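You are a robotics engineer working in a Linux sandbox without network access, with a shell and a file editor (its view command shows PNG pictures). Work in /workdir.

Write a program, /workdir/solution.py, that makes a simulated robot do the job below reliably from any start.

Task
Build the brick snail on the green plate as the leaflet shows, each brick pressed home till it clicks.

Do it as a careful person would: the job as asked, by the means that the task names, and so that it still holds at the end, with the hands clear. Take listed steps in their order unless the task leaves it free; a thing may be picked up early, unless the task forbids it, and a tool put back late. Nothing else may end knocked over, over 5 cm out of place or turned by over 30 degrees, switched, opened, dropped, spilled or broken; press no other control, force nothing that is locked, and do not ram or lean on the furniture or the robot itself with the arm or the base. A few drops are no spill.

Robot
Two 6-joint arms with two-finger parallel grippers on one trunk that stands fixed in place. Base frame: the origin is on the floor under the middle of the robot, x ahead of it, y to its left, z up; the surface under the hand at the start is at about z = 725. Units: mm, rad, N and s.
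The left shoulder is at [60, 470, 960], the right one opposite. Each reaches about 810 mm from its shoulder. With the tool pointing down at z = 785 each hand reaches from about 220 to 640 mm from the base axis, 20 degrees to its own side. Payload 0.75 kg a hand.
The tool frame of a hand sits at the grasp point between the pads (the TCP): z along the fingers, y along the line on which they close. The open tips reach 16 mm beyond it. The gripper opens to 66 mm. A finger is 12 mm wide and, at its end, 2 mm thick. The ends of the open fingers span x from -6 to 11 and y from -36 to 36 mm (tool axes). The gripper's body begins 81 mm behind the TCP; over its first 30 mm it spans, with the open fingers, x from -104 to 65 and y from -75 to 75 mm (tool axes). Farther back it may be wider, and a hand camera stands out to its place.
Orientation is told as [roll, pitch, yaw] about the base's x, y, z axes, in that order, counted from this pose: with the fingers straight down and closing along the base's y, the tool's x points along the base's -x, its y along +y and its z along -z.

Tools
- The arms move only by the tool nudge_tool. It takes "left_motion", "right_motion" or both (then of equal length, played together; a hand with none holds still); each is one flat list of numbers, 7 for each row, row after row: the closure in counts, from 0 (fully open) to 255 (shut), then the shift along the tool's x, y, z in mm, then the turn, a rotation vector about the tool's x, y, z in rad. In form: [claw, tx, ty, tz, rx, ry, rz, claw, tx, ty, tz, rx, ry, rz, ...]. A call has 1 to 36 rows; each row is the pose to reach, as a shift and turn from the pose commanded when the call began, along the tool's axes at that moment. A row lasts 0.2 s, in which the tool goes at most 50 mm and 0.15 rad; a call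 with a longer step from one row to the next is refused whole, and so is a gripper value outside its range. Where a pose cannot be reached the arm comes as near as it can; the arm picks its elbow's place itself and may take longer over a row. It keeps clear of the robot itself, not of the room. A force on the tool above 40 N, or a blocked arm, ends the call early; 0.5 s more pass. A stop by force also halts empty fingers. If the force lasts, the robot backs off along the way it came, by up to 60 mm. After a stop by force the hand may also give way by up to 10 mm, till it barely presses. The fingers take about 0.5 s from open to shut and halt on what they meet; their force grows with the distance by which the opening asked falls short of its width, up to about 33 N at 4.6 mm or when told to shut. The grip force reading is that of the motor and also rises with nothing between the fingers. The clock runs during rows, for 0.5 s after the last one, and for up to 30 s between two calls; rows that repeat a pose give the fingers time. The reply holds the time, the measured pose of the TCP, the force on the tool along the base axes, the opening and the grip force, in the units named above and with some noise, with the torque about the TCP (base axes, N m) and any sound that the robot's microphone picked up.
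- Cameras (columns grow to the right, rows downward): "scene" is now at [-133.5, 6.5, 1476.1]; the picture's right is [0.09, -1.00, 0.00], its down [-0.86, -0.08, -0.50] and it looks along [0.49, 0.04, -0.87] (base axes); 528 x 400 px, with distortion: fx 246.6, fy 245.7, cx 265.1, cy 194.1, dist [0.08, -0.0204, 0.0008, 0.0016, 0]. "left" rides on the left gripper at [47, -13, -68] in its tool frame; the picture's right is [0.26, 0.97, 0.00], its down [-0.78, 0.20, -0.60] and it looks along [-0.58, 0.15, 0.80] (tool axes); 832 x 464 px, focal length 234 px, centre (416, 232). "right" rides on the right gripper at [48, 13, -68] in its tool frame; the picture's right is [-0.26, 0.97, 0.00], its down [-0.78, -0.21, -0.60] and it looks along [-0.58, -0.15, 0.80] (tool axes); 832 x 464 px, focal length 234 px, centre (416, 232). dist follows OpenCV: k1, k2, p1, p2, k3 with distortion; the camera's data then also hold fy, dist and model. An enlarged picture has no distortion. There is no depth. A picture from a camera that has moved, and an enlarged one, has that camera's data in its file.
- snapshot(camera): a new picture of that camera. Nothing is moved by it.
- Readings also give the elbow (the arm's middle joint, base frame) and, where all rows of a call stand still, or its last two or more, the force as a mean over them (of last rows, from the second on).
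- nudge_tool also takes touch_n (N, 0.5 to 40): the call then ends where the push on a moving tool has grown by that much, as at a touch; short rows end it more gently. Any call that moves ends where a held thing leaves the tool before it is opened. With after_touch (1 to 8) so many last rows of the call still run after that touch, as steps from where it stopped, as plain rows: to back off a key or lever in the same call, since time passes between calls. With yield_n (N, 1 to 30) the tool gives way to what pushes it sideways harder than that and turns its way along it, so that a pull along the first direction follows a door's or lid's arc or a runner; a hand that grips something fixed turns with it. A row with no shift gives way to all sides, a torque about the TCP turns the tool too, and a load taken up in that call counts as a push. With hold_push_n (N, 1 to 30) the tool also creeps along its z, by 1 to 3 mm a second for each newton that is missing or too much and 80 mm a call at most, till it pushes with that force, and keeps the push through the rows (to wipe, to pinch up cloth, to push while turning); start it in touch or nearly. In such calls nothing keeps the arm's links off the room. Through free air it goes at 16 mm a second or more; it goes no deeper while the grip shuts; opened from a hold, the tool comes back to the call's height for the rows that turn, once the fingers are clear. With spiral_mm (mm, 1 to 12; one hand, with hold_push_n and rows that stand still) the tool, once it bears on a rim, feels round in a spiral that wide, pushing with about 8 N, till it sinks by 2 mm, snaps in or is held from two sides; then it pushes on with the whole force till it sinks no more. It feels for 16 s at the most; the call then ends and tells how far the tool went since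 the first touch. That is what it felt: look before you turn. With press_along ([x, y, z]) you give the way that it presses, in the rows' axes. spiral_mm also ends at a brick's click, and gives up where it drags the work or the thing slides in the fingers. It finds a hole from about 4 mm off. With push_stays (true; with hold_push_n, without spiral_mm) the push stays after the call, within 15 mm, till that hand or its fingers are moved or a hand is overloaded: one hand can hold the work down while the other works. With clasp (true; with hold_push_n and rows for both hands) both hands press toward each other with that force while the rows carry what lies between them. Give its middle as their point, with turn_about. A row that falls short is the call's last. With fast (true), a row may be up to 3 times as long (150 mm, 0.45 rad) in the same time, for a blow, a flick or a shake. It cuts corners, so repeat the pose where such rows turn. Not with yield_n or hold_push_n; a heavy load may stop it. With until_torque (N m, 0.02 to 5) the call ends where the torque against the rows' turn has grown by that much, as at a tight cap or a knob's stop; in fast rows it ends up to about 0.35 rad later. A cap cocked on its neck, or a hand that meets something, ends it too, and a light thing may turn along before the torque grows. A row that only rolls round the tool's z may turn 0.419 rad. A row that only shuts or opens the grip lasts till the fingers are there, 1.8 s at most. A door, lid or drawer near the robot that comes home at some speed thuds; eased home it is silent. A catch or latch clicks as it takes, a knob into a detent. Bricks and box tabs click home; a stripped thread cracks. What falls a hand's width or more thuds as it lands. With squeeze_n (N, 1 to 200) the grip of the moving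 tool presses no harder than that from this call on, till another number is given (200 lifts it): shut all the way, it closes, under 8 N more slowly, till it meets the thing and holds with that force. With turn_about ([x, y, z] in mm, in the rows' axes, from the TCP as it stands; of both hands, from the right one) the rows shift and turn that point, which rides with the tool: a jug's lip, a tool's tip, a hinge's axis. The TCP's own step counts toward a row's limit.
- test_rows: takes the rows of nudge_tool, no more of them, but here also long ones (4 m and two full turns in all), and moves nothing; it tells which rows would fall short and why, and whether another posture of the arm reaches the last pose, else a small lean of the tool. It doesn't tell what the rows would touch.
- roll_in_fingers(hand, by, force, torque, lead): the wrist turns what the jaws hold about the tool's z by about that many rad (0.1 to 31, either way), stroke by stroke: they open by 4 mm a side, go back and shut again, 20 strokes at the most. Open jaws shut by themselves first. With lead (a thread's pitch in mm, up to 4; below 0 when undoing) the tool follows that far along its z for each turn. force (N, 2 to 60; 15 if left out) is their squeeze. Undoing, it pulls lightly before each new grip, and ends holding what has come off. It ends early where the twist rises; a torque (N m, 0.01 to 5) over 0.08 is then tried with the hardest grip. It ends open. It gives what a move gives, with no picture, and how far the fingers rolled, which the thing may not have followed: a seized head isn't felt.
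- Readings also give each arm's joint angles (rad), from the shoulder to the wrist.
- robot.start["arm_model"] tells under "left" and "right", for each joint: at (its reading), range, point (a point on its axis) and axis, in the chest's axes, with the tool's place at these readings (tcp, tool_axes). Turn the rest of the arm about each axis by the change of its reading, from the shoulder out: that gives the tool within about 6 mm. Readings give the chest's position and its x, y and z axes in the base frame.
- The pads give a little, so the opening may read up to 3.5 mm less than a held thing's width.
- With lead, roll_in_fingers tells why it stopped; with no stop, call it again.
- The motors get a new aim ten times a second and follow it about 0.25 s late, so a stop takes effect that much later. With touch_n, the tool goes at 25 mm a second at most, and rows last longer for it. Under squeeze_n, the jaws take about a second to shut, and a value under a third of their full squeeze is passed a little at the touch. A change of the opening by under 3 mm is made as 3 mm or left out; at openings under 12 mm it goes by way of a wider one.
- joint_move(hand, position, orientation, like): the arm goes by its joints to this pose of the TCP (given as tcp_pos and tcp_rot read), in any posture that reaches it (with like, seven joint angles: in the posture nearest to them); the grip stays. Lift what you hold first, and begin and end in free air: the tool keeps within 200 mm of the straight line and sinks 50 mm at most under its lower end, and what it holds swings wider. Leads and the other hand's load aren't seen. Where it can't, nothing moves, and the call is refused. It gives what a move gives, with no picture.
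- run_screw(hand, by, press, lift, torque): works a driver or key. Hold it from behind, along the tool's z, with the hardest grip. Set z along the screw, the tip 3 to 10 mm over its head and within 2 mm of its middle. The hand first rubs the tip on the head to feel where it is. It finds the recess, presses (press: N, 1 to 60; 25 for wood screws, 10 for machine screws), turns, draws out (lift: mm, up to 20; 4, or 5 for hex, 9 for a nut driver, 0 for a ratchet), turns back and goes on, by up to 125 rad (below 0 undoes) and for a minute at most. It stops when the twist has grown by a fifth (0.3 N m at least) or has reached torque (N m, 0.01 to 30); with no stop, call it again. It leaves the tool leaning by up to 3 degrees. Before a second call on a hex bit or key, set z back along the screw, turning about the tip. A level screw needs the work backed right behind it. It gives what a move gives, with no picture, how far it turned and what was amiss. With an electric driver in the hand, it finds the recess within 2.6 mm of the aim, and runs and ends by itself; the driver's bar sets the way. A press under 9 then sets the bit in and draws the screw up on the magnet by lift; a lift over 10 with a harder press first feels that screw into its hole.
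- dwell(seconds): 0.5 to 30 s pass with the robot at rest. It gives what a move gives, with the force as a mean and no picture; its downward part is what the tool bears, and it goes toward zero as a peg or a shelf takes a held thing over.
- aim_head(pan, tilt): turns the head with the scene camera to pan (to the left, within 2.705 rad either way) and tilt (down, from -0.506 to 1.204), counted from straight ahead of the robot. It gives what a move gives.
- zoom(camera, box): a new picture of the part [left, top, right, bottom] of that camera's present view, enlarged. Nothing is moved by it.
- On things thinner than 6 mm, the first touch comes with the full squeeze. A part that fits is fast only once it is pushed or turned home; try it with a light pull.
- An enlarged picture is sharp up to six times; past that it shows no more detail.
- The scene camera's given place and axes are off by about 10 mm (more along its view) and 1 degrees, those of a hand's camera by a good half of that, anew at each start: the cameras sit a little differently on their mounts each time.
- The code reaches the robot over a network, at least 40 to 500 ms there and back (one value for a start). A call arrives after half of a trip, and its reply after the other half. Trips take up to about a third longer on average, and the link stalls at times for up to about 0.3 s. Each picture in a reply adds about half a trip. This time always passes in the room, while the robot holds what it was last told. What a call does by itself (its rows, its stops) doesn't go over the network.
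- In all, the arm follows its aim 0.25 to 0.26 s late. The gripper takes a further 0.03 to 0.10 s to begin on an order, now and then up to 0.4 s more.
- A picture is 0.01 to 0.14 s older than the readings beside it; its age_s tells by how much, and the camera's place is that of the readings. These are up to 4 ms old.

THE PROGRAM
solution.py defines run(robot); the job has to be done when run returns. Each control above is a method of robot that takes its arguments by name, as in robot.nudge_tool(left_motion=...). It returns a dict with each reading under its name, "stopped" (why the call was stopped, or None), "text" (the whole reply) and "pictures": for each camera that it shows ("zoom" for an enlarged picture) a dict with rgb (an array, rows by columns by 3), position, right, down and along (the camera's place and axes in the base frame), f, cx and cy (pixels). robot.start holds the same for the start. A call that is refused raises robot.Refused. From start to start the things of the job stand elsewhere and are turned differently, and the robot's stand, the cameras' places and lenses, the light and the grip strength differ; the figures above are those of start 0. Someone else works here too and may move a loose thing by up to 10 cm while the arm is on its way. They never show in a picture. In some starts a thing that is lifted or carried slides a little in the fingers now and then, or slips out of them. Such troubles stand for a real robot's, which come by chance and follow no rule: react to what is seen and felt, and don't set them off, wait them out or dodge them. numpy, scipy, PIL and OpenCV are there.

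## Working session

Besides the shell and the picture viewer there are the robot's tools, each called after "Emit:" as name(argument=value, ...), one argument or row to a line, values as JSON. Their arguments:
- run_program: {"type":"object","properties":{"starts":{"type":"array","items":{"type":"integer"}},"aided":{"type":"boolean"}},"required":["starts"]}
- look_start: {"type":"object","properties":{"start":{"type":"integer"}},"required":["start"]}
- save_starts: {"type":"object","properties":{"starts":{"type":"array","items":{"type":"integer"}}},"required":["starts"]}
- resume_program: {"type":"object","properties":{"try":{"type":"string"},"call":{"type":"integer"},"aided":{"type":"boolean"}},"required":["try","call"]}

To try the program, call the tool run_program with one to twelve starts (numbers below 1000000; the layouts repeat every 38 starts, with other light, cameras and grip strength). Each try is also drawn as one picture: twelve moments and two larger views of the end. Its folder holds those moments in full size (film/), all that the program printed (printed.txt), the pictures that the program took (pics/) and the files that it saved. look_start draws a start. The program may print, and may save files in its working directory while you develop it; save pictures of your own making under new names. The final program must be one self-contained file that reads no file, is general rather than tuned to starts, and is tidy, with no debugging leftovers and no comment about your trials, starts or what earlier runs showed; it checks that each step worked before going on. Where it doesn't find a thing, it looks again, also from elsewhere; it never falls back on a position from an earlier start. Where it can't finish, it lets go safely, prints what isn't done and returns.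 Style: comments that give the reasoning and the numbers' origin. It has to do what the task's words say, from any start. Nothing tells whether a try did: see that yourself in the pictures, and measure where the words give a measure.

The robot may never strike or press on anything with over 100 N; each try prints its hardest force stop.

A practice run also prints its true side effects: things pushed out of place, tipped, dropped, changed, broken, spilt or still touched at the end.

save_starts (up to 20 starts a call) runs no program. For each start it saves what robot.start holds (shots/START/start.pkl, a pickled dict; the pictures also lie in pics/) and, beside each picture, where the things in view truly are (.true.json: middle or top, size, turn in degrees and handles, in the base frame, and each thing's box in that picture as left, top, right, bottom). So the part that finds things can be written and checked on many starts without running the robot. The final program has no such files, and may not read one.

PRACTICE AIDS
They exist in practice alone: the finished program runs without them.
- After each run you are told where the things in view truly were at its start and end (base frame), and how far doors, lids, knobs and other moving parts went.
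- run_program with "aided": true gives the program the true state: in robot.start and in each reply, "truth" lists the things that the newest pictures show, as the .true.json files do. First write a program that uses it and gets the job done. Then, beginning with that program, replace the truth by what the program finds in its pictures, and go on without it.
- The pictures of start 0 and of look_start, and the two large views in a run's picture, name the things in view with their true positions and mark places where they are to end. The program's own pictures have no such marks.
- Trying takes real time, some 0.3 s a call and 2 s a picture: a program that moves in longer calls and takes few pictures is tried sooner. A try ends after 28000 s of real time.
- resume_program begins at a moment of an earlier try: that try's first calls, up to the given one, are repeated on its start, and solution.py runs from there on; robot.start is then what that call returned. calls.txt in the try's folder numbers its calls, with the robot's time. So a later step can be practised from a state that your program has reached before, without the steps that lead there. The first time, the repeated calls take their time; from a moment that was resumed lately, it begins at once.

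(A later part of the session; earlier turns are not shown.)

View /workdir/pics/all0.png

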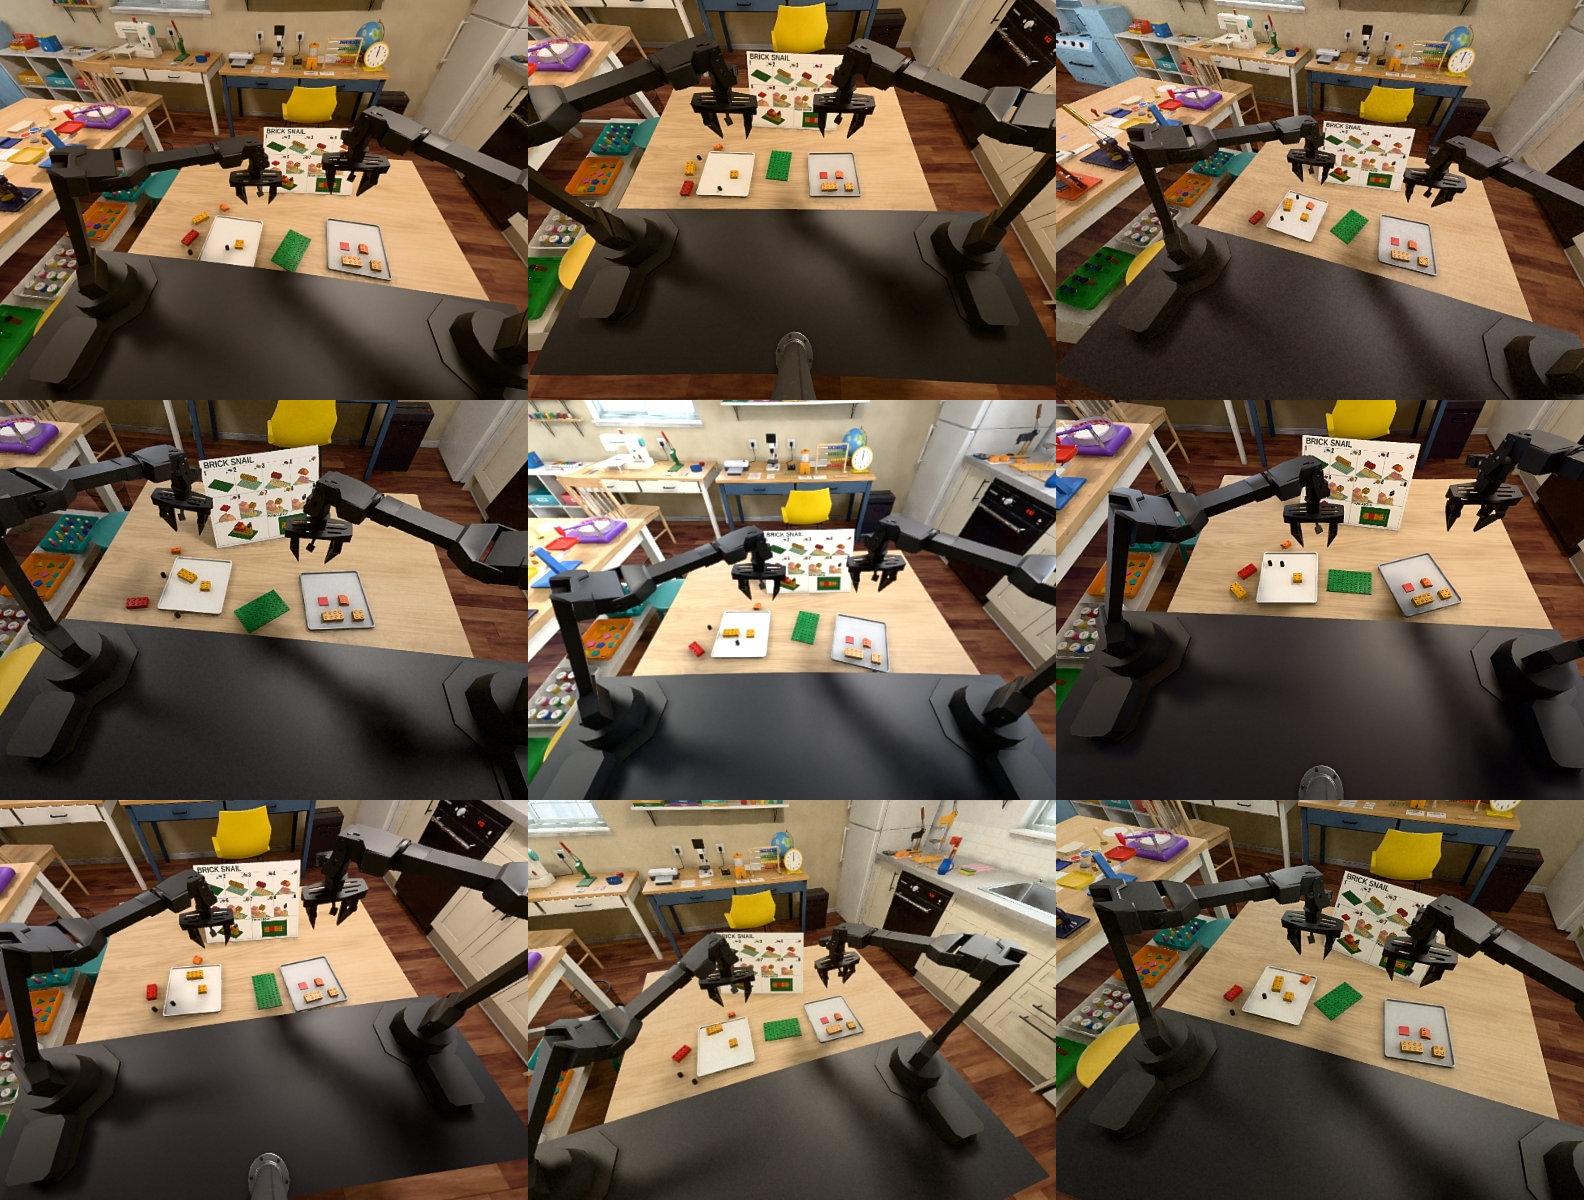

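```bash
cd /workdir; python3 - <<'E'
import pickle
for s in range(20):
    st=pickle.load(open(f'/workdir/shots/{s}/start.pkl','rb'))
    print(s, [(k,p['f'],p['cx'],p['cy'],p.get('dist'),p['rgb'].shape) for k,p in st['pictures'].items()])
E
cat > solution.py <<'E'
import numpy as np, pickle, time, os
from scipy.spatial.transform import Rotation as Rot
R0=np.diag([-1.,1,-1])
def pose(r,h):
    return np.array(r[h+'_tcp_pos']), Rot.from_euler('xyz',r[h+'_tcp_rot']).as_matrix()@R0
LOG=[]
def run(robot):
    print(os.getcwd(), os.listdir('.'), os.path.exists('/workdir/shots'))
    r=robot.start
    T={t['name']:t for t in r['truth']}
    def go(h,p,R,claw=0,**kw):
        nonlocal r
        p0,Rc=pose(r,h)
        d=Rc.T@(p-p0); w=Rot.from_matrix(Rc.T@R).as_rotvec()
        n=int(max(1,np.ceil(np.linalg.norm(d)/30),np.ceil(np.linalg.norm(w)/0.12)))
        rows=[]
        for i in range(1,n+1): rows+=[claw,*(d*i/n),*(w*i/n)]
        rows+=rows[-7:]
        t=time.time()
        r=robot.nudge_tool(**{h+'_motion':[float(v) for v in rows]},**kw)
        print('go',np.round(p,1),'->',r[h+'_tcp_pos'],r[h+'_tcp_rot'],r[h+'_wrist_force'],r['clock'],r['stopped'],list(r['pictures']),round(time.time()-t,2))
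        LOG.append(r)
    pl=T['green base plate']; c=np.array(pl['centre']); yaw=np.radians(pl['yaw']+180)
    R=Rot.from_euler('z',yaw).as_matrix()@R0
    go('right',c+[0,0,150],R)
    print(r['text'])
    go('right',c+[0,0,150],R)
    go('right',c+[0,0,90],R)
    go('right',c+[0,0,50],R)
    t=time.time()
    z=robot.zoom(camera='right',box=[208,60,624,292]); LOG.append(z)
    print(time.time()-t)
    go('right',c+[0,0,50],R,claw=130)
    go('right',c+[0,0,50],R,claw=255)
    for k in range(4):
        r=robot.nudge_tool(right_motion=[255,1,0,0,0,0,0]*2); print(r['right_tcp_pos'],r['right_tcp_rot'],r['right_wrist_force'],r['right_joint angles'])
    for k in range(6):
        r=robot.nudge_tool(right_motion=[255,-1,0,0,0,0,0]*2); print(r['right_tcp_pos'],r['right_tcp_rot'],r['right_wrist_force'],r['right_joint angles'])
    t=time.time()
    r=robot.dwell(seconds=0.5); print(r['text'],time.time()-t)
    print(robot.test_rows(right_motion=[0,0,300,0,0,0,0]))
    pickle.dump(LOG,open('log.pkl','wb'))
E
```

```text
0 [('scene', 246.6, 265.1, 194.1, array([ 0.08  , -0.0204,  0.0008,  0.0016,  0.    ]), (400, 528, 3)), ('right', 233.9, 416.0, 232.0, None, (464, 832, 3)), ('left', 233.9, 416.0, 232.0, None, (464, 832, 3))]
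1 [('scene', 214.4, 265.1, 194.1, array([ 0.08  , -0.0204,  0.0008,  0.0016,  0.    ]), (400, 528, 3)), ('right', 233.9, 416.0, 232.0, None, (464, 832, 3)), ('left', 233.9, 416.0, 232.0, None, (464, 832, 3))]
2 [('scene', 204.9, 265.1, 194.1, array([ 0.08  , -0.0204,  0.0008,  0.0016,  0.    ]), (400, 528, 3)), ('right', 233.9, 416.0, 232.0, None, (464, 832, 3)), ('left', 233.9, 416.0, 232.0, None, (464, 832, 3))]
3 [('scene', 201.4, 265.1, 194.1, array([ 0.08  , -0.0204,  0.0008,  0.0016,  0.    ]), (400, 528, 3)), ('right', 233.9, 416.0, 232.0, None, (464, 832, 3)), ('left', 233.9, 416.0, 232.0, None, (464, 832, 3))]
4 [('scene', 266.7, 265.1, 194.1, array([ 0.08  , -0.0204,  0.0008,  0.0016,  0.    ]), (400, 528, 3)), ('right', 233.9, 416.0, 232.0, None, (464, 832, 3)), ('left', 233.9, 416.0, 232.0, None, (464, 832, 3))]
5 [('scene', 211.9, 265.1, 194.1, array([ 0.08  , -0.0204,  0.0008,  0.0016,  0.    ]), (400, 528, 3)), ('right', 233.9, 416.0, 232.0, None, (464, 832, 3)), ('left', 233.9, 416.0, 232.0, None, (464, 832, 3))]
6 [('scene', 249.7, 265.1, 194.1, array([ 0.08  , -0.0204,  0.0008,  0.0016,  0.    ]), (400, 528, 3)), ('right', 233.9, 416.0, 232.0, None, (464, 832, 3)), ('left', 233.9, 416.0, 232.0, None, (464, 832, 3))]
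7 [('scene', 219.6, 265.1, 194.1, array([ 0.08  , -0.0204,  0.0008,  0.0016,  0.    ]), (400, 528, 3)), ('right', 233.9, 416.0, 232.0, None, (464, 832, 3)), ('left', 233.9, 416.0, 232.0, None, (464, 832, 3))]
8 [('scene', 212.1, 265.1, 194.1, array([ 0.08  , -0.0204,  0.0008,  0.0016,  0.    ]), (400, 528, 3)), ('right', 233.9, 416.0, 232.0, None, (464, 832, 3)), ('left', 233.9, 416.0, 232.0, None, (464, 832, 3))]
9 [('scene', 260.5, 265.1, 194.1, array([ 0.08  , -0.0204,  0.0008,  0.0016,  0.    ]), (400, 528, 3)), ('right', 233.9, 416.0, 232.0, None, (464, 832, 3)), ('left', 233.9, 416.0, 232.0, None, (464, 832, 3))]
10 [('scene', 222.1, 265.1, 194.1, array([ 0.08  , -0.0204,  0.0008,  0.0016,  0.    ]), (400, 528, 3)), ('right', 233.9, 416.0, 232.0, None, (464, 832, 3)), ('left', 233.9, 416.0, 232.0, None, (464, 832, 3))]
11 [('scene', 218.5, 265.1, 194.1, array([ 0.08  , -0.0204,  0.0008,  0.0016,  0.    ]), (400, 528, 3)), ('right', 233.9, 416.0, 232.0, None, (464, 832, 3)), ('left', 233.9, 416.0, 232.0, None, (464, 832, 3))]
12 [('scene', 219.6, 265.1, 194.1, array([ 0.08  , -0.0204,  0.0008,  0.0016,  0.    ]), (400, 528, 3)), ('right', 233.9, 416.0, 232.0, None, (464, 832, 3)), ('left', 233.9, 416.0, 232.0, None, (464, 832, 3))]
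13 [('scene', 236.0, 265.1, 194.1, array([ 0.08  , -0.0204,  0.0008,  0.0016,  0.    ]), (400, 528, 3)), ('right', 233.9, 416.0, 232.0, None, (464, 832, 3)), ('left', 233.9, 416.0, 232.0, None, (464, 832, 3))]
14 [('scene', 206.7, 265.1, 194.1, array([ 0.08  , -0.0204,  0.0008,  0.0016,  0.    ]), (400, 528, 3)), ('right', 233.9, 416.0, 232.0, None, (464, 832, 3)), ('left', 233.9, 416.0, 232.0, None, (464, 832, 3))]
15 [('scene', 261.1, 265.1, 194.1, array([ 0.08  , -0.0204,  0.0008,  0.0016,  0.    ]), (400, 528, 3)), ('right', 233.9, 416.0, 232.0, None, (464, 832, 3)), ('left', 233.9, 416.0, 232.0, None, (464, 832, 3))]
16 [('scene', 206.9, 265.1, 194.1, array([ 0.08  , -0.0204,  0.0008,  0.0016,  0.    ]), (400, 528, 3)), ('right', 233.9, 416.0, 232.0, None, (464, 832, 3)), ('left', 233.9, 416.0, 232.0, None, (464, 832, 3))]
17 [('scene', 203.5, 265.1, 194.1, array([ 0.08  , -0.0204,  0.0008,  0.0016,  0.    ]), (400, 528, 3)), ('right', 233.9, 416.0, 232.0, None, (464, 832, 3)), ('left', 233.9, 416.0, 232.0, None, (464, 832, 3))]
18 [('scene', 253.2, 265.1, 194.1, array([ 0.08  , -0.0204,  0.0008,  0.0016,  0.    ]), (400, 528, 3)), ('right', 233.9, 416.0, 232.0, None, (464, 832, 3)), ('left', 233.9, 416.0, 232.0, None, (464, 832, 3))]
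19 [('scene', 197.6, 265.1, 194.1, array([ 0.08  , -0.0204,  0.0008,  0.0016,  0.    ]), (400, 528, 3)), ('right', 233.9, 416.0, 232.0, None, (464, 832, 3)), ('left', 233.9, 416.0, 232.0, None, (464, 832, 3))]
```

Emit:
run_program(
  starts=[0],
  aided=true,
)

```text
start 0: the program ran to its end; ended at 21 s after 19 calls; force stops 0; side effects: none; picture: runs/003_start0/film.png
truly, at the start (base frame, mm): green base plate middle [343.0, -115.0, 730.0], turned -167.0 degrees; yellow two-by-four brick middle [226.0, -302.0, 742.0], turned -80.0 degrees; yellow two-by-four brick middle [267.0, 310.0, 737.0], turned 5.0 degrees; red two-by-four brick middle [356.0, 299.0, 737.0], turned 178.0 degrees; orange two-by-two sloped brick middle [291.0, -343.0, 742.0], turned -83.0 degrees; orange two-by-two sloped brick middle [402.0, 117.0, 742.0], turned -90.0 degrees; red two-by-two building tile middle [285.0, -277.0, 733.0], turned -82.0 degrees; yellow two-by-two brick middle [334.0, 114.0, 742.0], turned 96.0 degrees; yellow two-by-two brick middle [235.0, -381.0, 742.0], turned 97.0 degrees; black round brick middle [382.0, 206.0, 742.0], turned -92.0 degrees; black round brick middle [417.0, 202.0, 742.0], turned 36.0 degrees; white brick tray middle [345.0, 147.0, 732.0], turned -88.0 degrees; grey brick tray middle [300.0, -315.0, 732.0], turned -83.0 degrees; brick snail leaflet middle [707.0, -209.0, 858.0], turned -86.0 degrees
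truly, at the end (base frame, mm): green base plate middle [343.0, -115.0, 730.0], turned -167.0 degrees; yellow two-by-four brick middle [226.0, -302.0, 742.0], turned -80.0 degrees; yellow two-by-four brick middle [267.0, 310.0, 737.0], turned 5.0 degrees; red two-by-four brick middle [356.0, 299.0, 737.0], turned 178.0 degrees; orange two-by-two sloped brick middle [291.0, -343.0, 742.0], turned -83.0 degrees; orange two-by-two sloped brick middle [402.0, 117.0, 742.0], turned -90.0 degrees; red two-by-two building tile middle [285.0, -277.0, 733.0], turned -82.0 degrees; yellow two-by-two brick middle [334.0, 114.0, 742.0], turned 96.0 degrees; yellow two-by-two brick middle [235.0, -381.0, 742.0], turned 97.0 degrees; black round brick middle [382.0, 206.0, 742.0], turned -92.0 degrees; black round brick middle [417.0, 202.0, 742.0], turned 36.0 degrees; grey brick tray middle [300.0, -315.0, 732.0], turned -83.0 degrees; white brick tray middle [345.0, 147.0, 732.0], turned -88.0 degrees; brick snail leaflet middle [707.0, -209.0, 858.0], turned -86.0 degrees
: None, 'text': 'right hand would fall short: row 1 (row 1: the arm would meet the other arm; short by 215.0 mm and 0.0 rad; no clear posture reaches the last pose from here)', 'right hand would fall short': 'row 1 (row 1: the arm would meet the other arm; short by 215.0 mm and 0.0 rad; no clear posture reaches the last pose from here)', 'truth': [{'name': 'green base plate', 'centre': [343.0, -115.0, 730.0], 'size': [160.0, 96.0, 11.0], 'yaw': -167.0, 'tilt': 0, 'foot_top_z': [725.0, 736.0]}, {'name': 'yellow two-by-four brick', 'centre': [226.0, -302.0, 742.0], 'size': [64.0, 32.0, 23.0], 'yaw': -80.0, 'tilt': 0, 'foot_top_z': [730.0, 753.0]}, {'name': 'yellow two-by-four brick', 'centre': [267.0, 310.0, 737.0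], 'size': [64.0, 32.0, 23.0], 'yaw': 5.0, 'tilt': 0, 'foot_top_z': [725.0, 748.0]}, {'name': 'red two-by-four brick', 'centre': [356.0, 299.0, 737.0], 'size': [64.0, 32.0, 23.0], 'yaw': 178.0, 'tilt': 0, 'foot_top_z': [725.0, 748.0]}, {'name': 'orange two-by-two sloped brick', 'centre': [291.0, -343.0, 742.0], 'size': [32.0, 32.0, 23.0], 'yaw': -83.0, 'tilt': 0, 'foot_top_z': [730.0, 753.0]}, {'name': 'orange two-by-two sloped brick', 'centre': [402.0, 117.0, 742.0], 'size': [32.0, 32.0, 23.0], 'yaw': -90.0, 'tilt': 0, 'foot_top_z': [730.0, 753.0]}, {'name': 'red two-by-two building tile', 'centre': [285.0, -277.0, 733.0], 'size': [32.0, 32.0, 6.0], 'yaw': -82.0, 'tilt': 0, 'foot_top_z': [730.0, 736.0]}, {'name': 'yellow two-by-two brick', 'centre': [334.0, 114.0, 742.0], 'size': [32.0, 32.0, 23.0], 'yaw': 96.0, 'tilt': 0, 'foot_top_z': [730.0, 753.0]}, {'name': 'yellow two-by-two brick', 'centre': [235.0, -381.0, 742.0], 'size': [32.0, 32.0, 23.0], 'yaw': 97.0, 'tilt': 0, 'foot_top_z': [730.0, 753.0]}, {'name': 'black round brick', 'centre': [382.0, 206.0, 742.0], 'size': [16.0, 16.0, 23.0], 'yaw': -92.0, 'tilt': 0, 'foot_top_z': [730.0, 753.0]}, {'name': 'black round brick', 'centre': [417.0, 202.0, 742.0], 'size': [16.0, 16.0, 23.0], 'yaw': 36.0, 'tilt': 0, 'foot_top_z': [730.0, 753.0]}, {'name': 'grey brick tray', 'centre': [300.0, -315.0, 732.0], 'size': [210.0, 230.0, 14.0], 'yaw': -83.0, 'tilt': 0, 'foot_top_z': [725.0, 739.0]}, {'name': 'white brick tray', 'centre': [345.0, 147.0, 732.0], 'size': [210.0, 230.0, 14.0], 'yaw': -88.0, 'tilt': 0, 'foot_top_z': [725.0, 739.0]}, {'name': 'brick snail leaflet', 'centre': [707.0, -209.0, 858.0], 'size': [420.0, 193.0, 265.0], 'yaw': -86.0, 'tilt': 0, 'foot_top_z': [725.0, 990.0]}], 'pictures': {}}
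```

```bash
cd /workdir; d=$(ls -d runs/* | tail -1); ls $d $d/pics; cut -c1-700 $d/printed.txt
```

```text
runs/003_start0:
calls.txt
film
film.png
log.pkl
pics
printed.txt
solution.py

runs/003_start0/pics:
000_left.json
000_left.png
000_right.json
000_right.png
000_scene.json
000_scene.png
006_zoom.json
006_zoom.png
/workdir/runs/003_start0 ['.link', 'solution.py', 'printed.txt', 'pics'] True
go [ 343. -115.  880.] -> [345.7, -118.6, 879.8] [-0.007, -0.003, 0.227] [-4.6, -4.9, -0.3] 2.8 None [] 3.6
clock: 2.8
left_tcp_pos: [352.7, 27.9, 980.7]
left_tcp_rot: [0.012, 0.01, -0.002]
left_wrist_force: [-0.2, -0.2, -0.6]
left_ft_torque: [0.02, -0.06, 0.01]
left_gripper_width: 66.0
left_finger_force: 0.0
left_joint angles: [0.986, 0.677, 0.0, 0.812, 0.003, 1.669, 0.983]
left_elbow: [190.0, 275.0, 1155.9]
right_tcp_pos: [345.7, -118.6, 879.8]
right_tcp_rot: [-0.007, -0.003, 0.227]
right_wrist_force: [-4.6, -4.9, -0.3]
right_ft_torque: [-0.15, 0.14, 0.05]
right_gripper_width: 66.0
right_finger_force: 0.1
right_joint angles: [0.892, 0.438, 0.0, 1.569, -0.009, 1.136, 0.668]
right_elbow: [174.0, -329.0, 1205.9]
right joints allow a turn about the tool's z of: [2.269, -3.665]
chest position: [0.1, 0.1, 959.9]
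chest axes: [[1.0, 0.0, 0.0], [0.0, 1.0, 0.0], [0.0, 0.0, 1.0]]
head pan, tilt: [0.087, 1.052]
go [ 343. -115.  880.] -> [343.4, -114.0, 880.5] [-0.002, -0.005, 0.229] [-4.6, -6.6, 0.2] 3.9 None [] 1.25
go [ 343. -115.  820.] -> [342.7, -110.9, 825.2] [0.005, -0.007, 0.227] [1.5, 1.0, 2.7] 5.3 None [] 1.89
go [ 343. -115.  780.] -> [343.2, -114.9, 778.6] [0.001, 0.0, 0.229] [-0.2, 1.2, 1.8] 6.5 None [] 2.2
1.0086476802825928
go [ 343. -115.  780.] -> [342.0, -116.6, 777.4] [0.0, 0.009, 0.224] [0.9, 2.4, 1.1] 7.8 None [] 1.47
go [ 343. -115.  780.] -> [342.2, -116.6, 777.4] [-0.005, 0.005, 0.223] [-0.3, -2.7, 1.1] 8.8 None [] 1.45
[341.8, -116.3, 777.4] [-0.005, 0.003, 0.223] [1.0, 0.1, -0.1] [0.897, 0.621, 0.0, 1.644, 0.0, 0.883, 0.674]
[341.1, -116.5, 777.0] [-0.005, 0.005, 0.223] [2.2, 3.6, -0.2] [0.899, 0.621, 0.0, 1.646, 0.0, 0.883, 0.675]
[340.1, -116.1, 776.9] [-0.005, 0.005, 0.222] [1.5, 3.2, 0.4] [0.902, 0.621, 0.0, 1.646, 0.0, 0.883, 0.679]
[338.5, -117.2, 776.0] [-0.009, 0.011, 0.222] [2.9, 3.6, 0.1] [0.902, 0.621, 0.0, 1.651, 0.0, 0.881, 0.681]
[338.5, -117.2, 776.0] [-0.009, 0.011, 0.222] [3.0, 3.1, 0.7] [0.902, 0.621, 0.0, 1.651, 0.0, 0.881, 0.681]
[338.5, -117.2, 776.0] [-0.009, 0.011, 0.222] [1.1, 0.9, 0.2] [0.902, 0.621, 0.0, 1.651, 0.0, 0.881, 0.681]
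[338.7, -116.9, 776.2] [-0.009, 0.009, 0.222] [-3.9, -5.3, 0.9] [0.902, 0.621, 0.0, 1.651, 0.0, 0.881, 0.681]
[339.0, -117.2, 776.2] [-0.009, 0.009, 0.222] [-3.5, -2.5, 1.1] [0.902, 0.621, 0.0, 1.651, 0.0, 0.881, 0.679]
[341.5, -115.5, 777.7] [-0.005, 0.006, 0.222] [-4.2, -4.1, 1.1] [0.899, 0.621, 0.0, 1.642, 0.0, 0.885, 0.677]
[342.6, -116.0, 778.0] [-0.003, 0.003, 0.223] [-4.4, -5.0, 1.3] [0.897, 0.621, 0.0, 1.641, 0.0, 0.885, 0.674]
clock: 20.4
left_tcp_pos: [352.7, 27.8, 980.7]
left_tcp_rot: [0.012, 0.01, -0.002]
left_wrist_force: [-0.6, 0.2, 0.1]
left_mean force: [-0.34, 0.79, -0.61]
left_ft_torque: [0.02, -0.03, 0.03]
left_gripper_width: 66.0
left_finger_force: 0.1
left_joint angles: [0.986, 0.677, 0.0, 0.812, 0.003, 1.669, 0.983]
left_elbow: [190.0, 275.0, 1155.9]
right_tcp_pos: [342.6, -116.0, 778.0]
right_tcp_rot: [-0.003, 0.003, 0.223]
right_wrist_force: [-5.2, -5.3, -0.2]
right_mean force: [-4.32, -4.97, 0.69]
right_ft_torque: [0.15, -0.08, -0.07]
right_gripper_width: 0.0
right_finger_force: 26.1
right_joint angles: [0.897, 0.621, 0.0, 1.641, 0.0, 0.885, 0.674]
right_elbow: [198.9, -296.1, 1169.2]
chest position: [0.1, 0.1, 959.9]
chest axes: [[1.0, 0.0, 0.0], [0.0, 1.0, 0.0], [0.0, 0.0, 1.0]]
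head pan, tilt: [0.087, 1.052] 1.7150015830993652
{'stopped': None, 'text': 'right hand would fall short: row 1 (row 1: the arm would meet the other arm; short by 215.0 mm and 0.0 rad; no clear posture reaches the last pose from here)', 'right hand would fall short': 'row 1 (row 1: the arm would meet the other arm; short by 215.0 mm and 0.0 rad; no clear posture reaches the last pose from here)', 'truth': [{'name': 'green base plate', 'centre': [343.0, -115.0, 730.0], 'size': [160.0, 96.0, 11.0], 'yaw': -167.0, 'tilt': 0, 'foot_top_z': [725.0, 736.0]}, {'name': 'yellow two-by-four brick', 'centre': [226.0, -302.0, 742.0], 'size': [64.0, 32.0, 23.0], 'yaw': -80.0, 'tilt': 0, 'foot_top_z': [730.0, 753.0]}, {'name': 'yellow two-by-four brick',
```

View /workdir/runs/003_start0/pics/006_zoom.png

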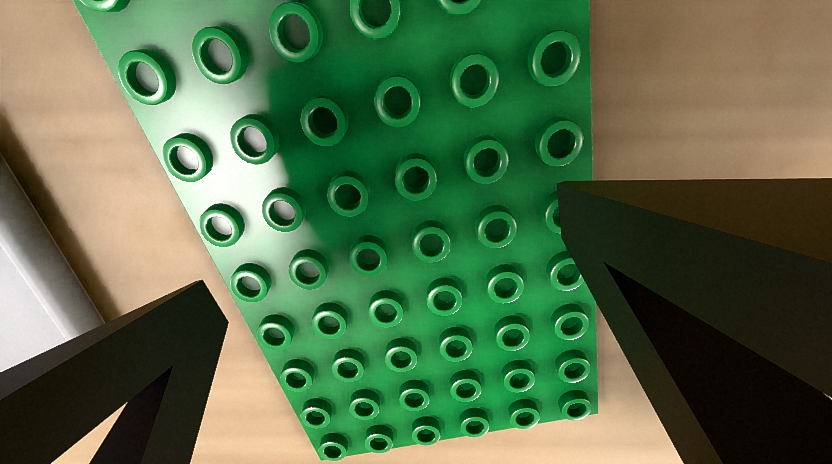

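```bash
cd /workdir; cat runs/003_start0/pics/006_zoom.json; echo; python3 - <<'E'
import pickle,numpy as np
from scipy.spatial.transform import Rotation as Rot
R0=np.diag([-1.,1,-1])
for s in range(0,20,3):
    st=pickle.load(open(f'/workdir/shots/{s}/start.pkl','rb'))
    for h in ('left','right'):
        R=Rot.from_euler('xyz',st[h+'_tcp_rot']).as_matrix()@R0; p=np.array(st[h+'_tcp_pos'])
        c=st['pictures'][h]
        print(s,h,np.round(R.T@(c['position']-p),1),np.round(R.T@c['right'],3),np.round(R.T@c['down'],3),np.round(R.T@c['along'],3))
E
python3 -c "
from PIL import Image
o=Image.new('RGB',(832*2,464*3))
for i in range(3):
  for j,h in enumerate(['left','right']):
    o.paste(Image.open(f'shots/{[2,5,13][i]}/pics/000_{h}.png'),(j*832,i*464))
o.save('pics/a.png')
"
```

```text
{"position": [294.9, -116.3, 845.7], "right": [0.0321, 0.9995, 0.0021], "down": [0.8032, -0.0271, 0.5952], "along": [0.5949, -0.0174, -0.8036], "f": 467.9, "cx": 416.0, "cy": 344.0, "age_s": 0.039}
0 left [ 48.1 -10.  -68.4] [ 0.254  0.967 -0.   ] [-0.775  0.204 -0.598] [-0.578  0.152  0.802]
0 right [ 48.   10.2 -67.2] [-0.258  0.966 -0.001] [-0.774 -0.207 -0.598] [-0.578 -0.154  0.801]
3 left [ 47.9 -10.2 -68.1] [0.257 0.966 0.   ] [-0.775  0.206 -0.597] [-0.577  0.153  0.802]
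3 right [ 47.6  10.3 -67.5] [-0.256  0.967 -0.001] [-0.776 -0.206 -0.596] [-0.576 -0.152  0.803]
6 left [ 47.7 -10.  -68.2] [ 0.255  0.967 -0.001] [-0.776  0.205 -0.597] [-0.577  0.153  0.802]
6 right [ 47.8  10.4 -67.4] [-0.257  0.966 -0.001] [-0.775 -0.207 -0.597] [-0.577 -0.153  0.802]
9 left [ 47.6 -10.1 -68.4] [0.256 0.967 0.   ] [-0.776  0.206 -0.596] [-0.576  0.153  0.803]
9 right [ 49.7  11.  -66.1] [-0.256  0.967 -0.   ] [-0.776 -0.205 -0.597] [-0.577 -0.152  0.802]
12 left [ 48.1 -10.1 -68.4] [0.256 0.967 0.001] [-0.775  0.206 -0.597] [-0.578  0.152  0.802]
12 right [ 47.8  10.4 -67.4] [-0.256  0.967 -0.   ] [-0.776 -0.206 -0.596] [-0.576 -0.153  0.803]
15 left [ 47.6  -9.9 -68.3] [0.256 0.967 0.001] [-0.776  0.206 -0.596] [-0.576  0.152  0.803]
15 right [ 47.5  10.3 -67.4] [-0.257  0.966 -0.001] [-0.776 -0.207 -0.596] [-0.576 -0.153  0.803]
18 left [ 47.6  -9.9 -68.2] [ 0.255  0.967 -0.001] [-0.776  0.204 -0.597] [-0.578  0.153  0.802]
18 right [ 47.9  10.1 -67.4] [-0.257  0.966 -0.001] [-0.776 -0.207 -0.596] [-0.576 -0.152  0.803]
```

View /workdir/pics/a.png

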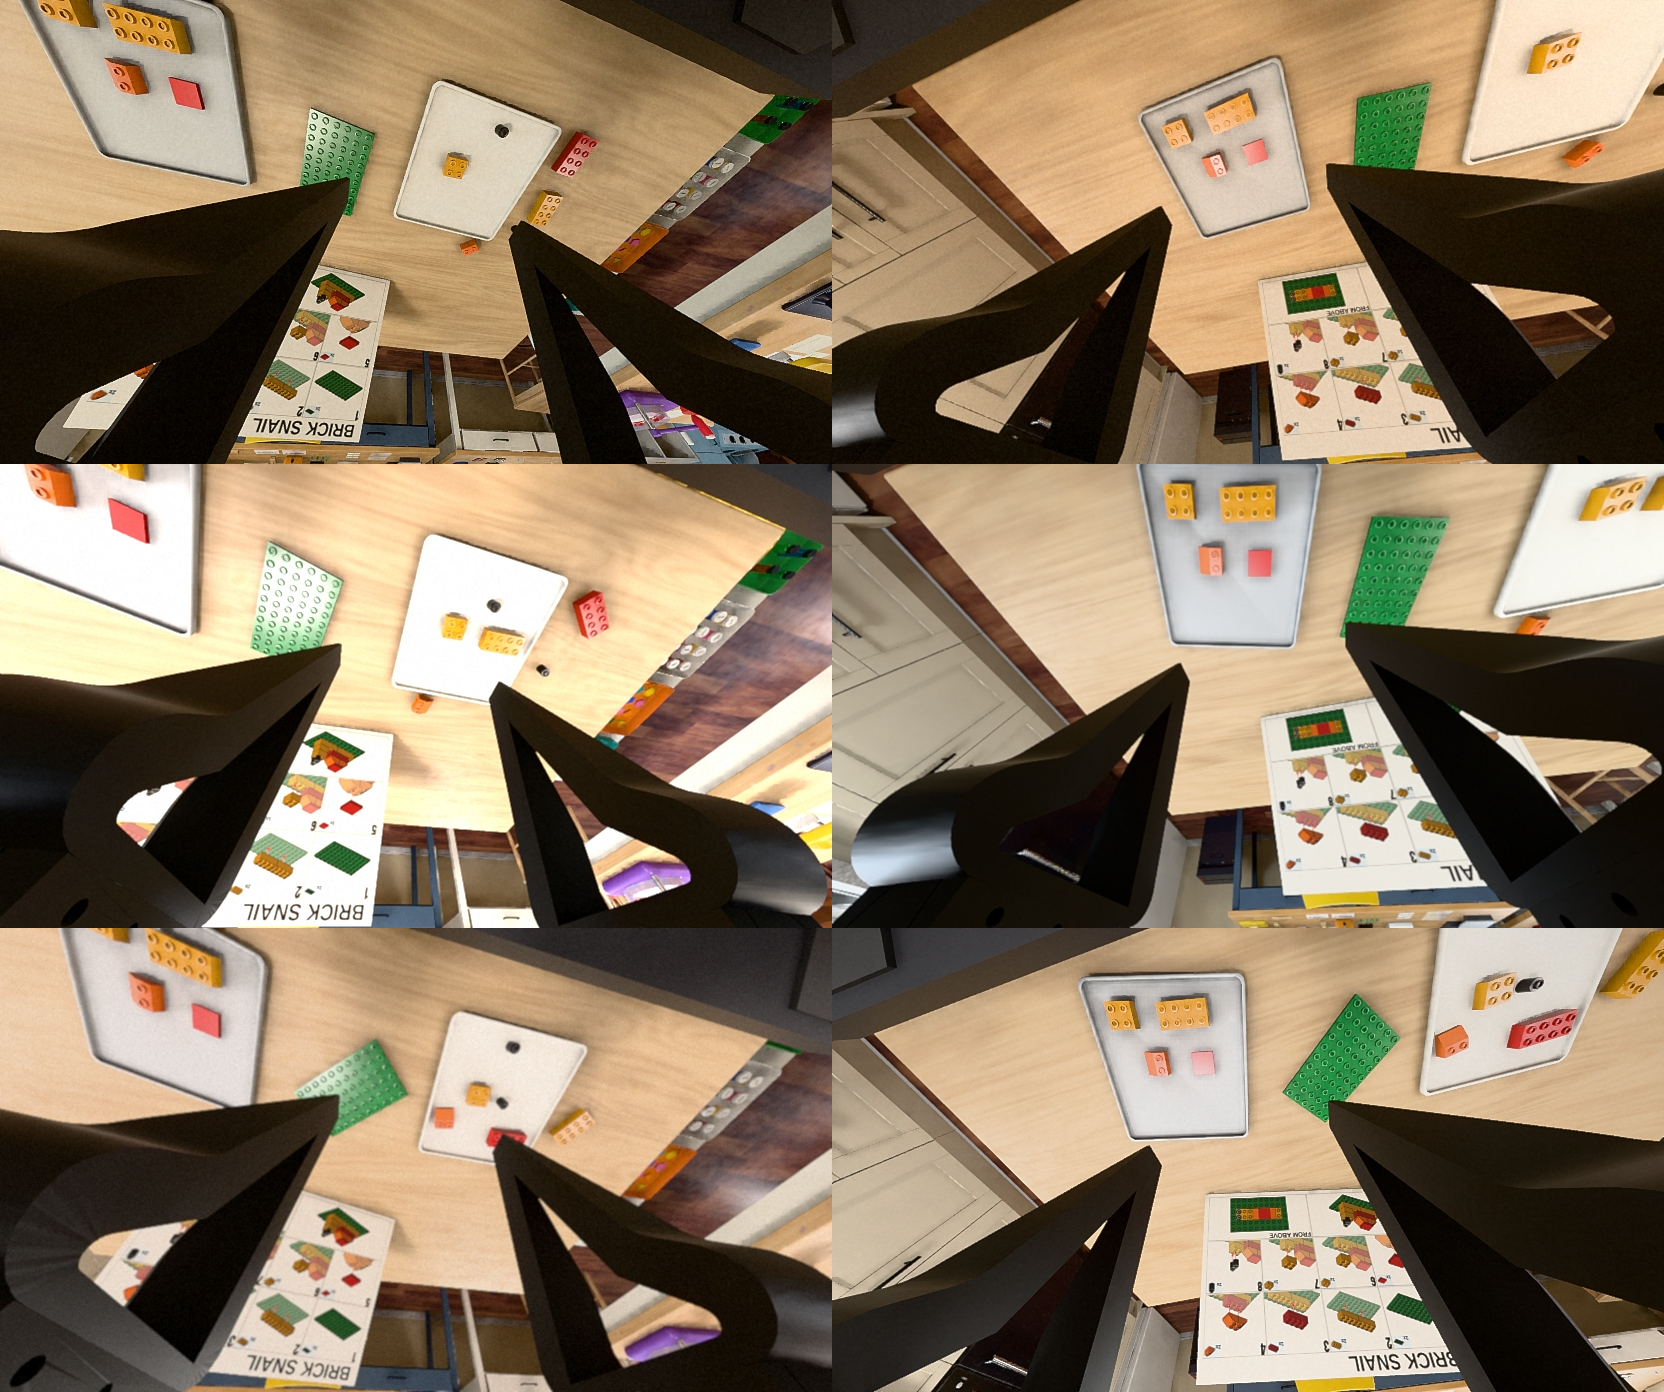

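```bash
mkdir -p /workdir/dev; cd /workdir; cat > dev/base.py <<'E'
import numpy as np, pickle, time, json, os
from scipy.spatial.transform import Rotation as Rot
R0=np.diag([-1.,1,-1])
def T_(R=np.eye(3),p=(0,0,0)):
    T=np.eye(4); T[:3,:3]=R; T[:3,3]=p; return T
def inv(T):
    return T_(T[:3,:3].T,-T[:3,:3].T@T[:3,3])
def rv(w): return Rot.from_rotvec(w).as_matrix()
def rvec(R): return Rot.from_matrix(R).as_rotvec()
def Rz(a): return rv([0,0,a])
def down(p,yaw,pitch=0): return T_(Rz(yaw)@R0@rv([0,pitch,0]),p)
def pose(r,h):
    return T_(Rot.from_euler('xyz',r[h+'_tcp_rot']).as_matrix()@R0, r[h+'_tcp_pos'])
J=[0,1,3,4,5,6]
class Kin:
    def __init__(s,start,h):
        m=start['arm_model'][h]
        C=T_(np.array(start['chest axes']).T,start['chest position'])
        s.at=np.array(m['at'])[J]; s.rng=np.array(m['range'])[J]
        s.pt=np.array(m['point'])[J]@C[:3,:3].T+C[:3,3]; s.ax=np.array(m['axis'])[J]@C[:3,:3].T
        s.ax/=np.linalg.norm(s.ax,axis=1)[:,None]
        U,_,V=np.linalg.svd(np.array(m['tool_axes']).T)
        s.M=C@T_(U@V,m['tcp'])
    def fk(s,q,jac=False):
        T=np.eye(4); A=[];P=[]
        for a,p,d in zip(s.ax,s.pt,q-s.at):
            A.append(T[:3,:3]@a);P.append(T[:3,:3]@p+T[:3,3])
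            R=rv(a*d); T=T@T_(R,p-R@p)
        T=T@s.M
        if not jac: return T
        A=np.array(A);P=np.array(P)
        return T,np.vstack([np.cross(A,T[:3,3]-P).T,A.T])
    def ik(s,T,q):
        q=q.copy()
        for i in range(40):
            F,Jc=s.fk(q,True)
            e=np.r_[T[:3,3]-F[:3,3],200*rvec(T[:3,:3]@F[:3,:3].T)]
            if np.linalg.norm(e)<0.01: break
            Jc[3:]*=200
            d=np.linalg.solve(Jc.T@Jc+1*np.eye(6),Jc.T@e); d*=min(1,0.4/np.abs(d).max()); q+=d
        return q
class Bot:
    def __init__(s,robot):
        s.robot=robot; s.r=robot.start; s.claw={'left':0,'right':0}; s.log=[]
        s.kin={h:Kin(robot.start,h) for h in s.claw}
        s.cmd={h:pose(s.r,h) for h in s.claw}
        s.truth={}
        s.note(s.r)
    def note(s,r):
        if 'truth' in r: s.truth=r['truth']
    def pose(s,h): return pose(s.r,h)
    def q(s,h): return np.array(s.r[h+'_joint angles'])[J]
    def rows(s,h,Ts,step=35,ang=0.13):
        C=s.cmd[h]; out=[]; prev=C
        for T in Ts:
            d=T[:3,3]-prev[:3,3]; w=rvec(prev[:3,:3].T@T[:3,:3])
            n=int(max(1,np.ceil(np.linalg.norm(d)/step),np.ceil(np.linalg.norm(w)/ang)))
            for i in range(1,n+1):
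                X=inv(C)@T_(prev[:3,:3]@rv(w*i/n),prev[:3,3]+d*i/n)
                out.append([s.claw[h],*X[:3,3],*rvec(X[:3,:3])])
            prev=T
        return out
    def move(s,paths,step=35,ang=0.13,**kw):
        R={h:s.rows(h,Ts,step,ang) for h,Ts in paths.items()}
        n=max(len(v) for v in R.values())
        a={h+'_motion':[float(x) for row in (v+[v[-1]]*(n-len(v))) for x in row] for h,v in R.items()}
        s.r=s.robot.nudge_tool(**a,**kw); s.note(s.r)
        for h,Ts in paths.items(): s.cmd[h]=Ts[-1].copy()
        s.log.append(dict(kind='move',kw=kw,cmd={h:c.copy() for h,c in s.cmd.items()},r={k:v for k,v in s.r.items() if k!='pictures'}))
        if s.r['stopped']: print('STOP',s.r['stopped'])
        return s.r
    def pic(s,cam,box=None,tag=''):
        r=s.robot.snapshot(camera=cam) if box is None else s.robot.zoom(camera=cam,box=[float(b) for b in box])
        s.note(r)
        p=list(r['pictures'].values())[0]
        s.log.append(dict(kind='pic',cam=cam,box=box,tag=tag,pic=p,truth=r.get('truth'),r={k:v for k,v in s.r.items() if k not in('pictures','truth')},keys=list(r)))
        return p
    def save(s): pickle.dump(s.log,open('log.pkl','wb'))
E
cat > solution.py <<'E'
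import sys; sys.path.insert(0,'/workdir/dev')
from base import *
def run(robot):
    t0=time.time()
    b=Bot(robot)
    b.move({'left':[down([300,480,1000],0)],'right':[down([300,-480,1000],0)]})
    b.r=robot.aim_head(pan=0,tilt=0.95)
    p=b.pic('scene',tag='scene'); TR=b.truth
    def px(X):
        d=np.array(X)-p['position']; z=d@p['along']; return np.array([p['cx']+p['f']*(d@p['right'])/z,p['cy']+p['f']*(d@p['down'])/z])
    for y in (300,0,-300):
        c=px([420,y,730]); w=p['f']*0.3
        b.pic('scene',[c[0]-w,c[1]-w*0.757,c[0]+w,c[1]+w*0.757],tag='scenezoom')
    pl=[t for t in TR if 'plate' in t['name']][0]; c=np.array(pl['centre'])
    for h,sg in (('left',1),('right',-1)):
        sh=np.array([60,470*sg])
        def near(P,rmax=570):
            P=np.array(P,float); d=P[:2]-sh; n=np.linalg.norm(d)
            if n>rmax: P[:2]=sh+d*rmax/n
            return P
        for d,yaw in (([0,0,150],0),([0,0,80],-sg*0.8),([-30,0,120],-sg*1.5),([-70,sg*60,130],0.0),([0,0,90],sg*0.7)):
            T=down(near(c+d),yaw); b.move({h:[T,T]}); b.pic(h,tag='plate')
        for t in TR:
            if 'tray' in t['name'] or 'plate' in t['name'] or 'leaf' in t['name'] or t['centre'][1]*sg<0: continue
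            yaw=np.radians((t['yaw']+90)%180-90)
            if 'round' in t['name']: yaw=0
            P=np.array(t['centre']); P[2]=830
            T=down(near(P),yaw); b.move({h:[T,T]}); b.pic(h,tag=t['name'])
            P[2]=790
            T=down(near(P),yaw); b.move({h:[T,T]}); b.pic(h,[216,20,616,243],tag=t['name'])
        T=down([300,480*sg,1000],0); b.move({h:[T]})
    b.save()
    print(time.time()-t0, t0, b.log[-2]['keys'])
E
```

```text
(no output)
```

Emit:
run_program(
  starts=[1,5,13],
  aided=true,
)

```text
start 1: the program ran to its end; ended at 112 s after 68 calls; force stops 0; side effects: none; picture: runs/004_start1/film.png
truly, at the start (base frame, mm): green base plate middle [312.0, -26.0, 730.0], turned -24.0 degrees; yellow two-by-four brick middle [289.0, -239.0, 742.0], turned -90.0 degrees; yellow two-by-four brick middle [409.0, 371.0, 737.0], turned -45.0 degrees; red two-by-four brick middle [311.0, 379.0, 737.0], turned -23.0 degrees; orange two-by-two sloped brick middle [346.0, -292.0, 742.0], turned -93.0 degrees; orange two-by-two sloped brick middle [482.0, 285.0, 737.0], turned -42.0 degrees; red two-by-two building tile middle [352.0, -225.0, 733.0], turned -92.0 degrees; yellow two-by-two brick middle [301.0, 177.0, 742.0], turned 92.0 degrees; yellow two-by-two brick middle [284.0, -319.0, 742.0], turned 87.0 degrees; black round brick middle [283.0, 220.0, 742.0], turned -149.0 degrees; black round brick middle [250.0, 356.0, 737.0], turned -140.0 degrees; white brick tray middle [314.0, 209.0, 732.0], turned -92.0 degrees; grey brick tray middle [360.0, -265.0, 732.0], turned -93.0 degrees; brick snail leaflet middle [716.0, -72.0, 858.0], turned -86.0 degrees
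truly, at the end (base frame, mm): green base plate middle [312.0, -26.0, 730.0], turned -24.0 degrees; yellow two-by-four brick middle [289.0, -239.0, 742.0], turned -90.0 degrees; yellow two-by-four brick middle [409.0, 371.0, 737.0], turned -45.0 degrees; red two-by-four brick middle [311.0, 379.0, 737.0], turned -23.0 degrees; orange two-by-two sloped brick middle [346.0, -292.0, 742.0], turned -93.0 degrees; orange two-by-two sloped brick middle [482.0, 285.0, 737.0], turned -42.0 degrees; red two-by-two building tile middle [352.0, -225.0, 733.0], turned -92.0 degrees; yellow two-by-two brick middle [301.0, 177.0, 742.0], turned 92.0 degrees; yellow two-by-two brick middle [284.0, -319.0, 742.0], turned 87.0 degrees; black round brick middle [283.0, 220.0, 742.0], turned -149.0 degrees; black round brick middle [250.0, 356.0, 737.0], turned -140.0 degrees; grey brick tray middle [360.0, -265.0, 732.0], turned -93.0 degrees; white brick tray middle [314.0, 209.0, 732.0], turned -92.0 degrees
163.73743224143982 1798936237.0737555 ['stopped', 'text', '2.08 times; it has an f, cx and cy of its own', 'truth', 'pictures']

start 5: the program ran to its end; ended at 80 s after 68 calls; force stops 0; side effects: none; picture: runs/004_start5/film.png
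truly, at the start (base frame, mm): green base plate middle [429.0, -43.0, 730.0], turned -15.0 degrees; yellow two-by-four brick middle [293.0, -219.0, 742.0], turned -101.0 degrees; yellow two-by-four brick middle [392.0, 272.0, 742.0], turned -88.0 degrees; red two-by-four brick middle [322.0, 394.0, 737.0], turned 49.0 degrees; orange two-by-two sloped brick middle [338.0, -282.0, 742.0], turned -105.0 degrees; orange two-by-two sloped brick middle [543.0, 184.0, 737.0], turned 77.0 degrees; red two-by-two building tile middle [357.0, -218.0, 733.0], turned -103.0 degrees; yellow two-by-two brick middle [387.0, 191.0, 742.0], turned 93.0 degrees; yellow two-by-two brick middle [272.0, -297.0, 742.0], turned 75.0 degrees; black round brick middle [344.0, 237.0, 742.0], turned -88.0 degrees; black round brick middle [425.0, 372.0, 737.0], turned -99.0 degrees; grey brick tray middle [357.0, -259.0, 732.0], turned -105.0 degrees; white brick tray middle [398.0, 223.0, 732.0], turned -91.0 degrees
truly, at the end (base frame, mm): green base plate middle [429.0, -43.0, 730.0], turned -15.0 degrees; yellow two-by-four brick middle [293.0, -219.0, 742.0], turned -101.0 degrees; yellow two-by-four brick middle [392.0, 272.0, 742.0], turned -88.0 degrees; red two-by-four brick middle [322.0, 394.0, 737.0], turned 49.0 degrees; orange two-by-two sloped brick middle [338.0, -282.0, 742.0], turned -105.0 degrees; orange two-by-two sloped brick middle [543.0, 184.0, 737.0], turned 77.0 degrees; red two-by-two building tile middle [357.0, -218.0, 733.0], turned -103.0 degrees; yellow two-by-two brick middle [387.0, 191.0, 742.0], turned 93.0 degrees; yellow two-by-two brick middle [272.0, -297.0, 742.0], turned 75.0 degrees; black round brick middle [344.0, 237.0, 742.0], turned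 -88.0 degrees; black round brick middle [425.0, 372.0, 737.0], turned -99.0 degrees; grey brick tray middle [357.0, -259.0, 732.0], turned -105.0 degrees; white brick tray middle [398.0, 223.0, 732.0], turned -91.0 degrees
129.16224026679993 1798936237.0514112 ['stopped', 'text', '2.08 times; it has an f, cx and cy of its own', 'truth', 'pictures']

start 13: the program ran to its end; ended at 81 s after 68 calls; force stops 0; side effects: none; picture: runs/004_start13/film.png
truly, at the start (base frame, mm): green base plate middle [382.0, -19.0, 730.0], turned -49.0 degrees; yellow two-by-four brick middle [256.0, -219.0, 742.0], turned -101.0 degrees; yellow two-by-four brick middle [361.0, 371.0, 737.0], turned -29.0 degrees; red two-by-four brick middle [405.0, 262.0, 742.0], turned 93.0 degrees; orange two-by-two sloped brick middle [302.0, -281.0, 742.0], turned -104.0 degrees; orange two-by-two sloped brick middle [388.0, 140.0, 742.0], turned -169.0 degrees; red two-by-two building tile middle [320.0, -217.0, 733.0], turned -102.0 degrees; yellow two-by-two brick middle [339.0, 182.0, 742.0], turned 94.0 degrees; yellow two-by-two brick middle [236.0, -297.0, 742.0], turned 76.0 degrees; black round brick middle [343.0, 227.0, 742.0], turned 165.0 degrees; black round brick middle [261.0, 207.0, 742.0], turned -155.0 degrees; grey brick tray middle [320.0, -258.0, 732.0], turned -104.0 degrees; white brick tray middle [350.0, 215.0, 732.0], turned -90.0 degrees
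truly, at the end (base frame, mm): green base plate middle [382.0, -19.0, 730.0], turned -49.0 degrees; yellow two-by-four brick middle [256.0, -219.0, 742.0], turned -101.0 degrees; yellow two-by-four brick middle [361.0, 371.0, 737.0], turned -29.0 degrees; red two-by-four brick middle [405.0, 262.0, 742.0], turned 93.0 degrees; orange two-by-two sloped brick middle [302.0, -281.0, 742.0], turned -104.0 degrees; orange two-by-two sloped brick middle [388.0, 140.0, 742.0], turned -169.0 degrees; red two-by-two building tile middle [320.0, -217.0, 733.0], turned -102.0 degrees; yellow two-by-two brick middle [339.0, 182.0, 742.0], turned 94.0 degrees; yellow two-by-two brick middle [236.0, -297.0, 742.0], turned 76.0 degrees; black round brick middle [343.0, 227.0, 742.0], turned 165.0 degrees; black round brick middle [261.0, 207.0, 742.0], turned -155.0 degrees; grey brick tray middle [320.0, -258.0, 732.0], turned -104.0 degrees; white brick tray middle [350.0, 215.0, 732.0], turned -90.0 degrees
130.53524708747864 1798936237.0303886 ['stopped', 'text', '2.08 times; it has an f, cx and cy of its own', 'truth', 'pictures']
```

```bash
cd /workdir; ls runs; for d in $(ls -d runs/* | tail -3); do cut -c1-700 $d/printed.txt; done; df -h /workdir
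```

```text
002_start0
003_start0
004_start1
004_start13
004_start5
163.73743224143982 1798936237.0737555 ['stopped', 'text', '2.08 times; it has an f, cx and cy of its own', 'truth', 'pictures']
130.53524708747864 1798936237.0303886 ['stopped', 'text', '2.08 times; it has an f, cx and cy of its own', 'truth', 'pictures']
129.16224026679993 1798936237.0514112 ['stopped', 'text', '2.08 times; it has an f, cx and cy of its own', 'truth', 'pictures']
Filesystem      Size  Used Avail Use% Mounted on
/dev/vda        252G  1.6G   80G   2% /
```

```bash
cd /workdir; cat > dev/sheet.py <<'E'
import numpy as np, cv2
def sheet(ims,cols,path,w=None):
    h0=max(i.shape[0] for i in ims); w0=max(i.shape[1] for i in ims)
    rows=(len(ims)+cols-1)//cols
    o=np.zeros((rows*h0,cols*w0,3),np.uint8)
    for k,i in enumerate(ims):
        if i.ndim==2: i=np.dstack([i]*3)
        o[(k//cols)*h0:(k//cols)*h0+i.shape[0],(k%cols)*w0:(k%cols)*w0+i.shape[1]]=i
    if w: o=cv2.resize(o,(w,int(o.shape[0]*w/o.shape[1])),interpolation=cv2.INTER_AREA)
    cv2.imwrite(path,o[...,::-1])
E
python3 - <<'E'
import sys,pickle; sys.path.insert(0,'dev')
from sheet import *
L=pickle.load(open('runs/004_start13/log.pkl','rb'))
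P=[l for l in L if l['kind']=='pic']
sheet([l['pic']['rgb'] for l in P if l['box'] and l['cam']!='scene'][:10],2,'pics/a.png',w=1400)
ims=[]
for s in (1,5,13):
    L=pickle.load(open(f'runs/004_start{s}/log.pkl','rb'))
    ims+=[l['pic']['rgb'] for l in L if l['kind']=='pic' and l['tag']=='scenezoom']
sheet(ims,3,'pics/b.png')
E
```

```text
(no output)
```

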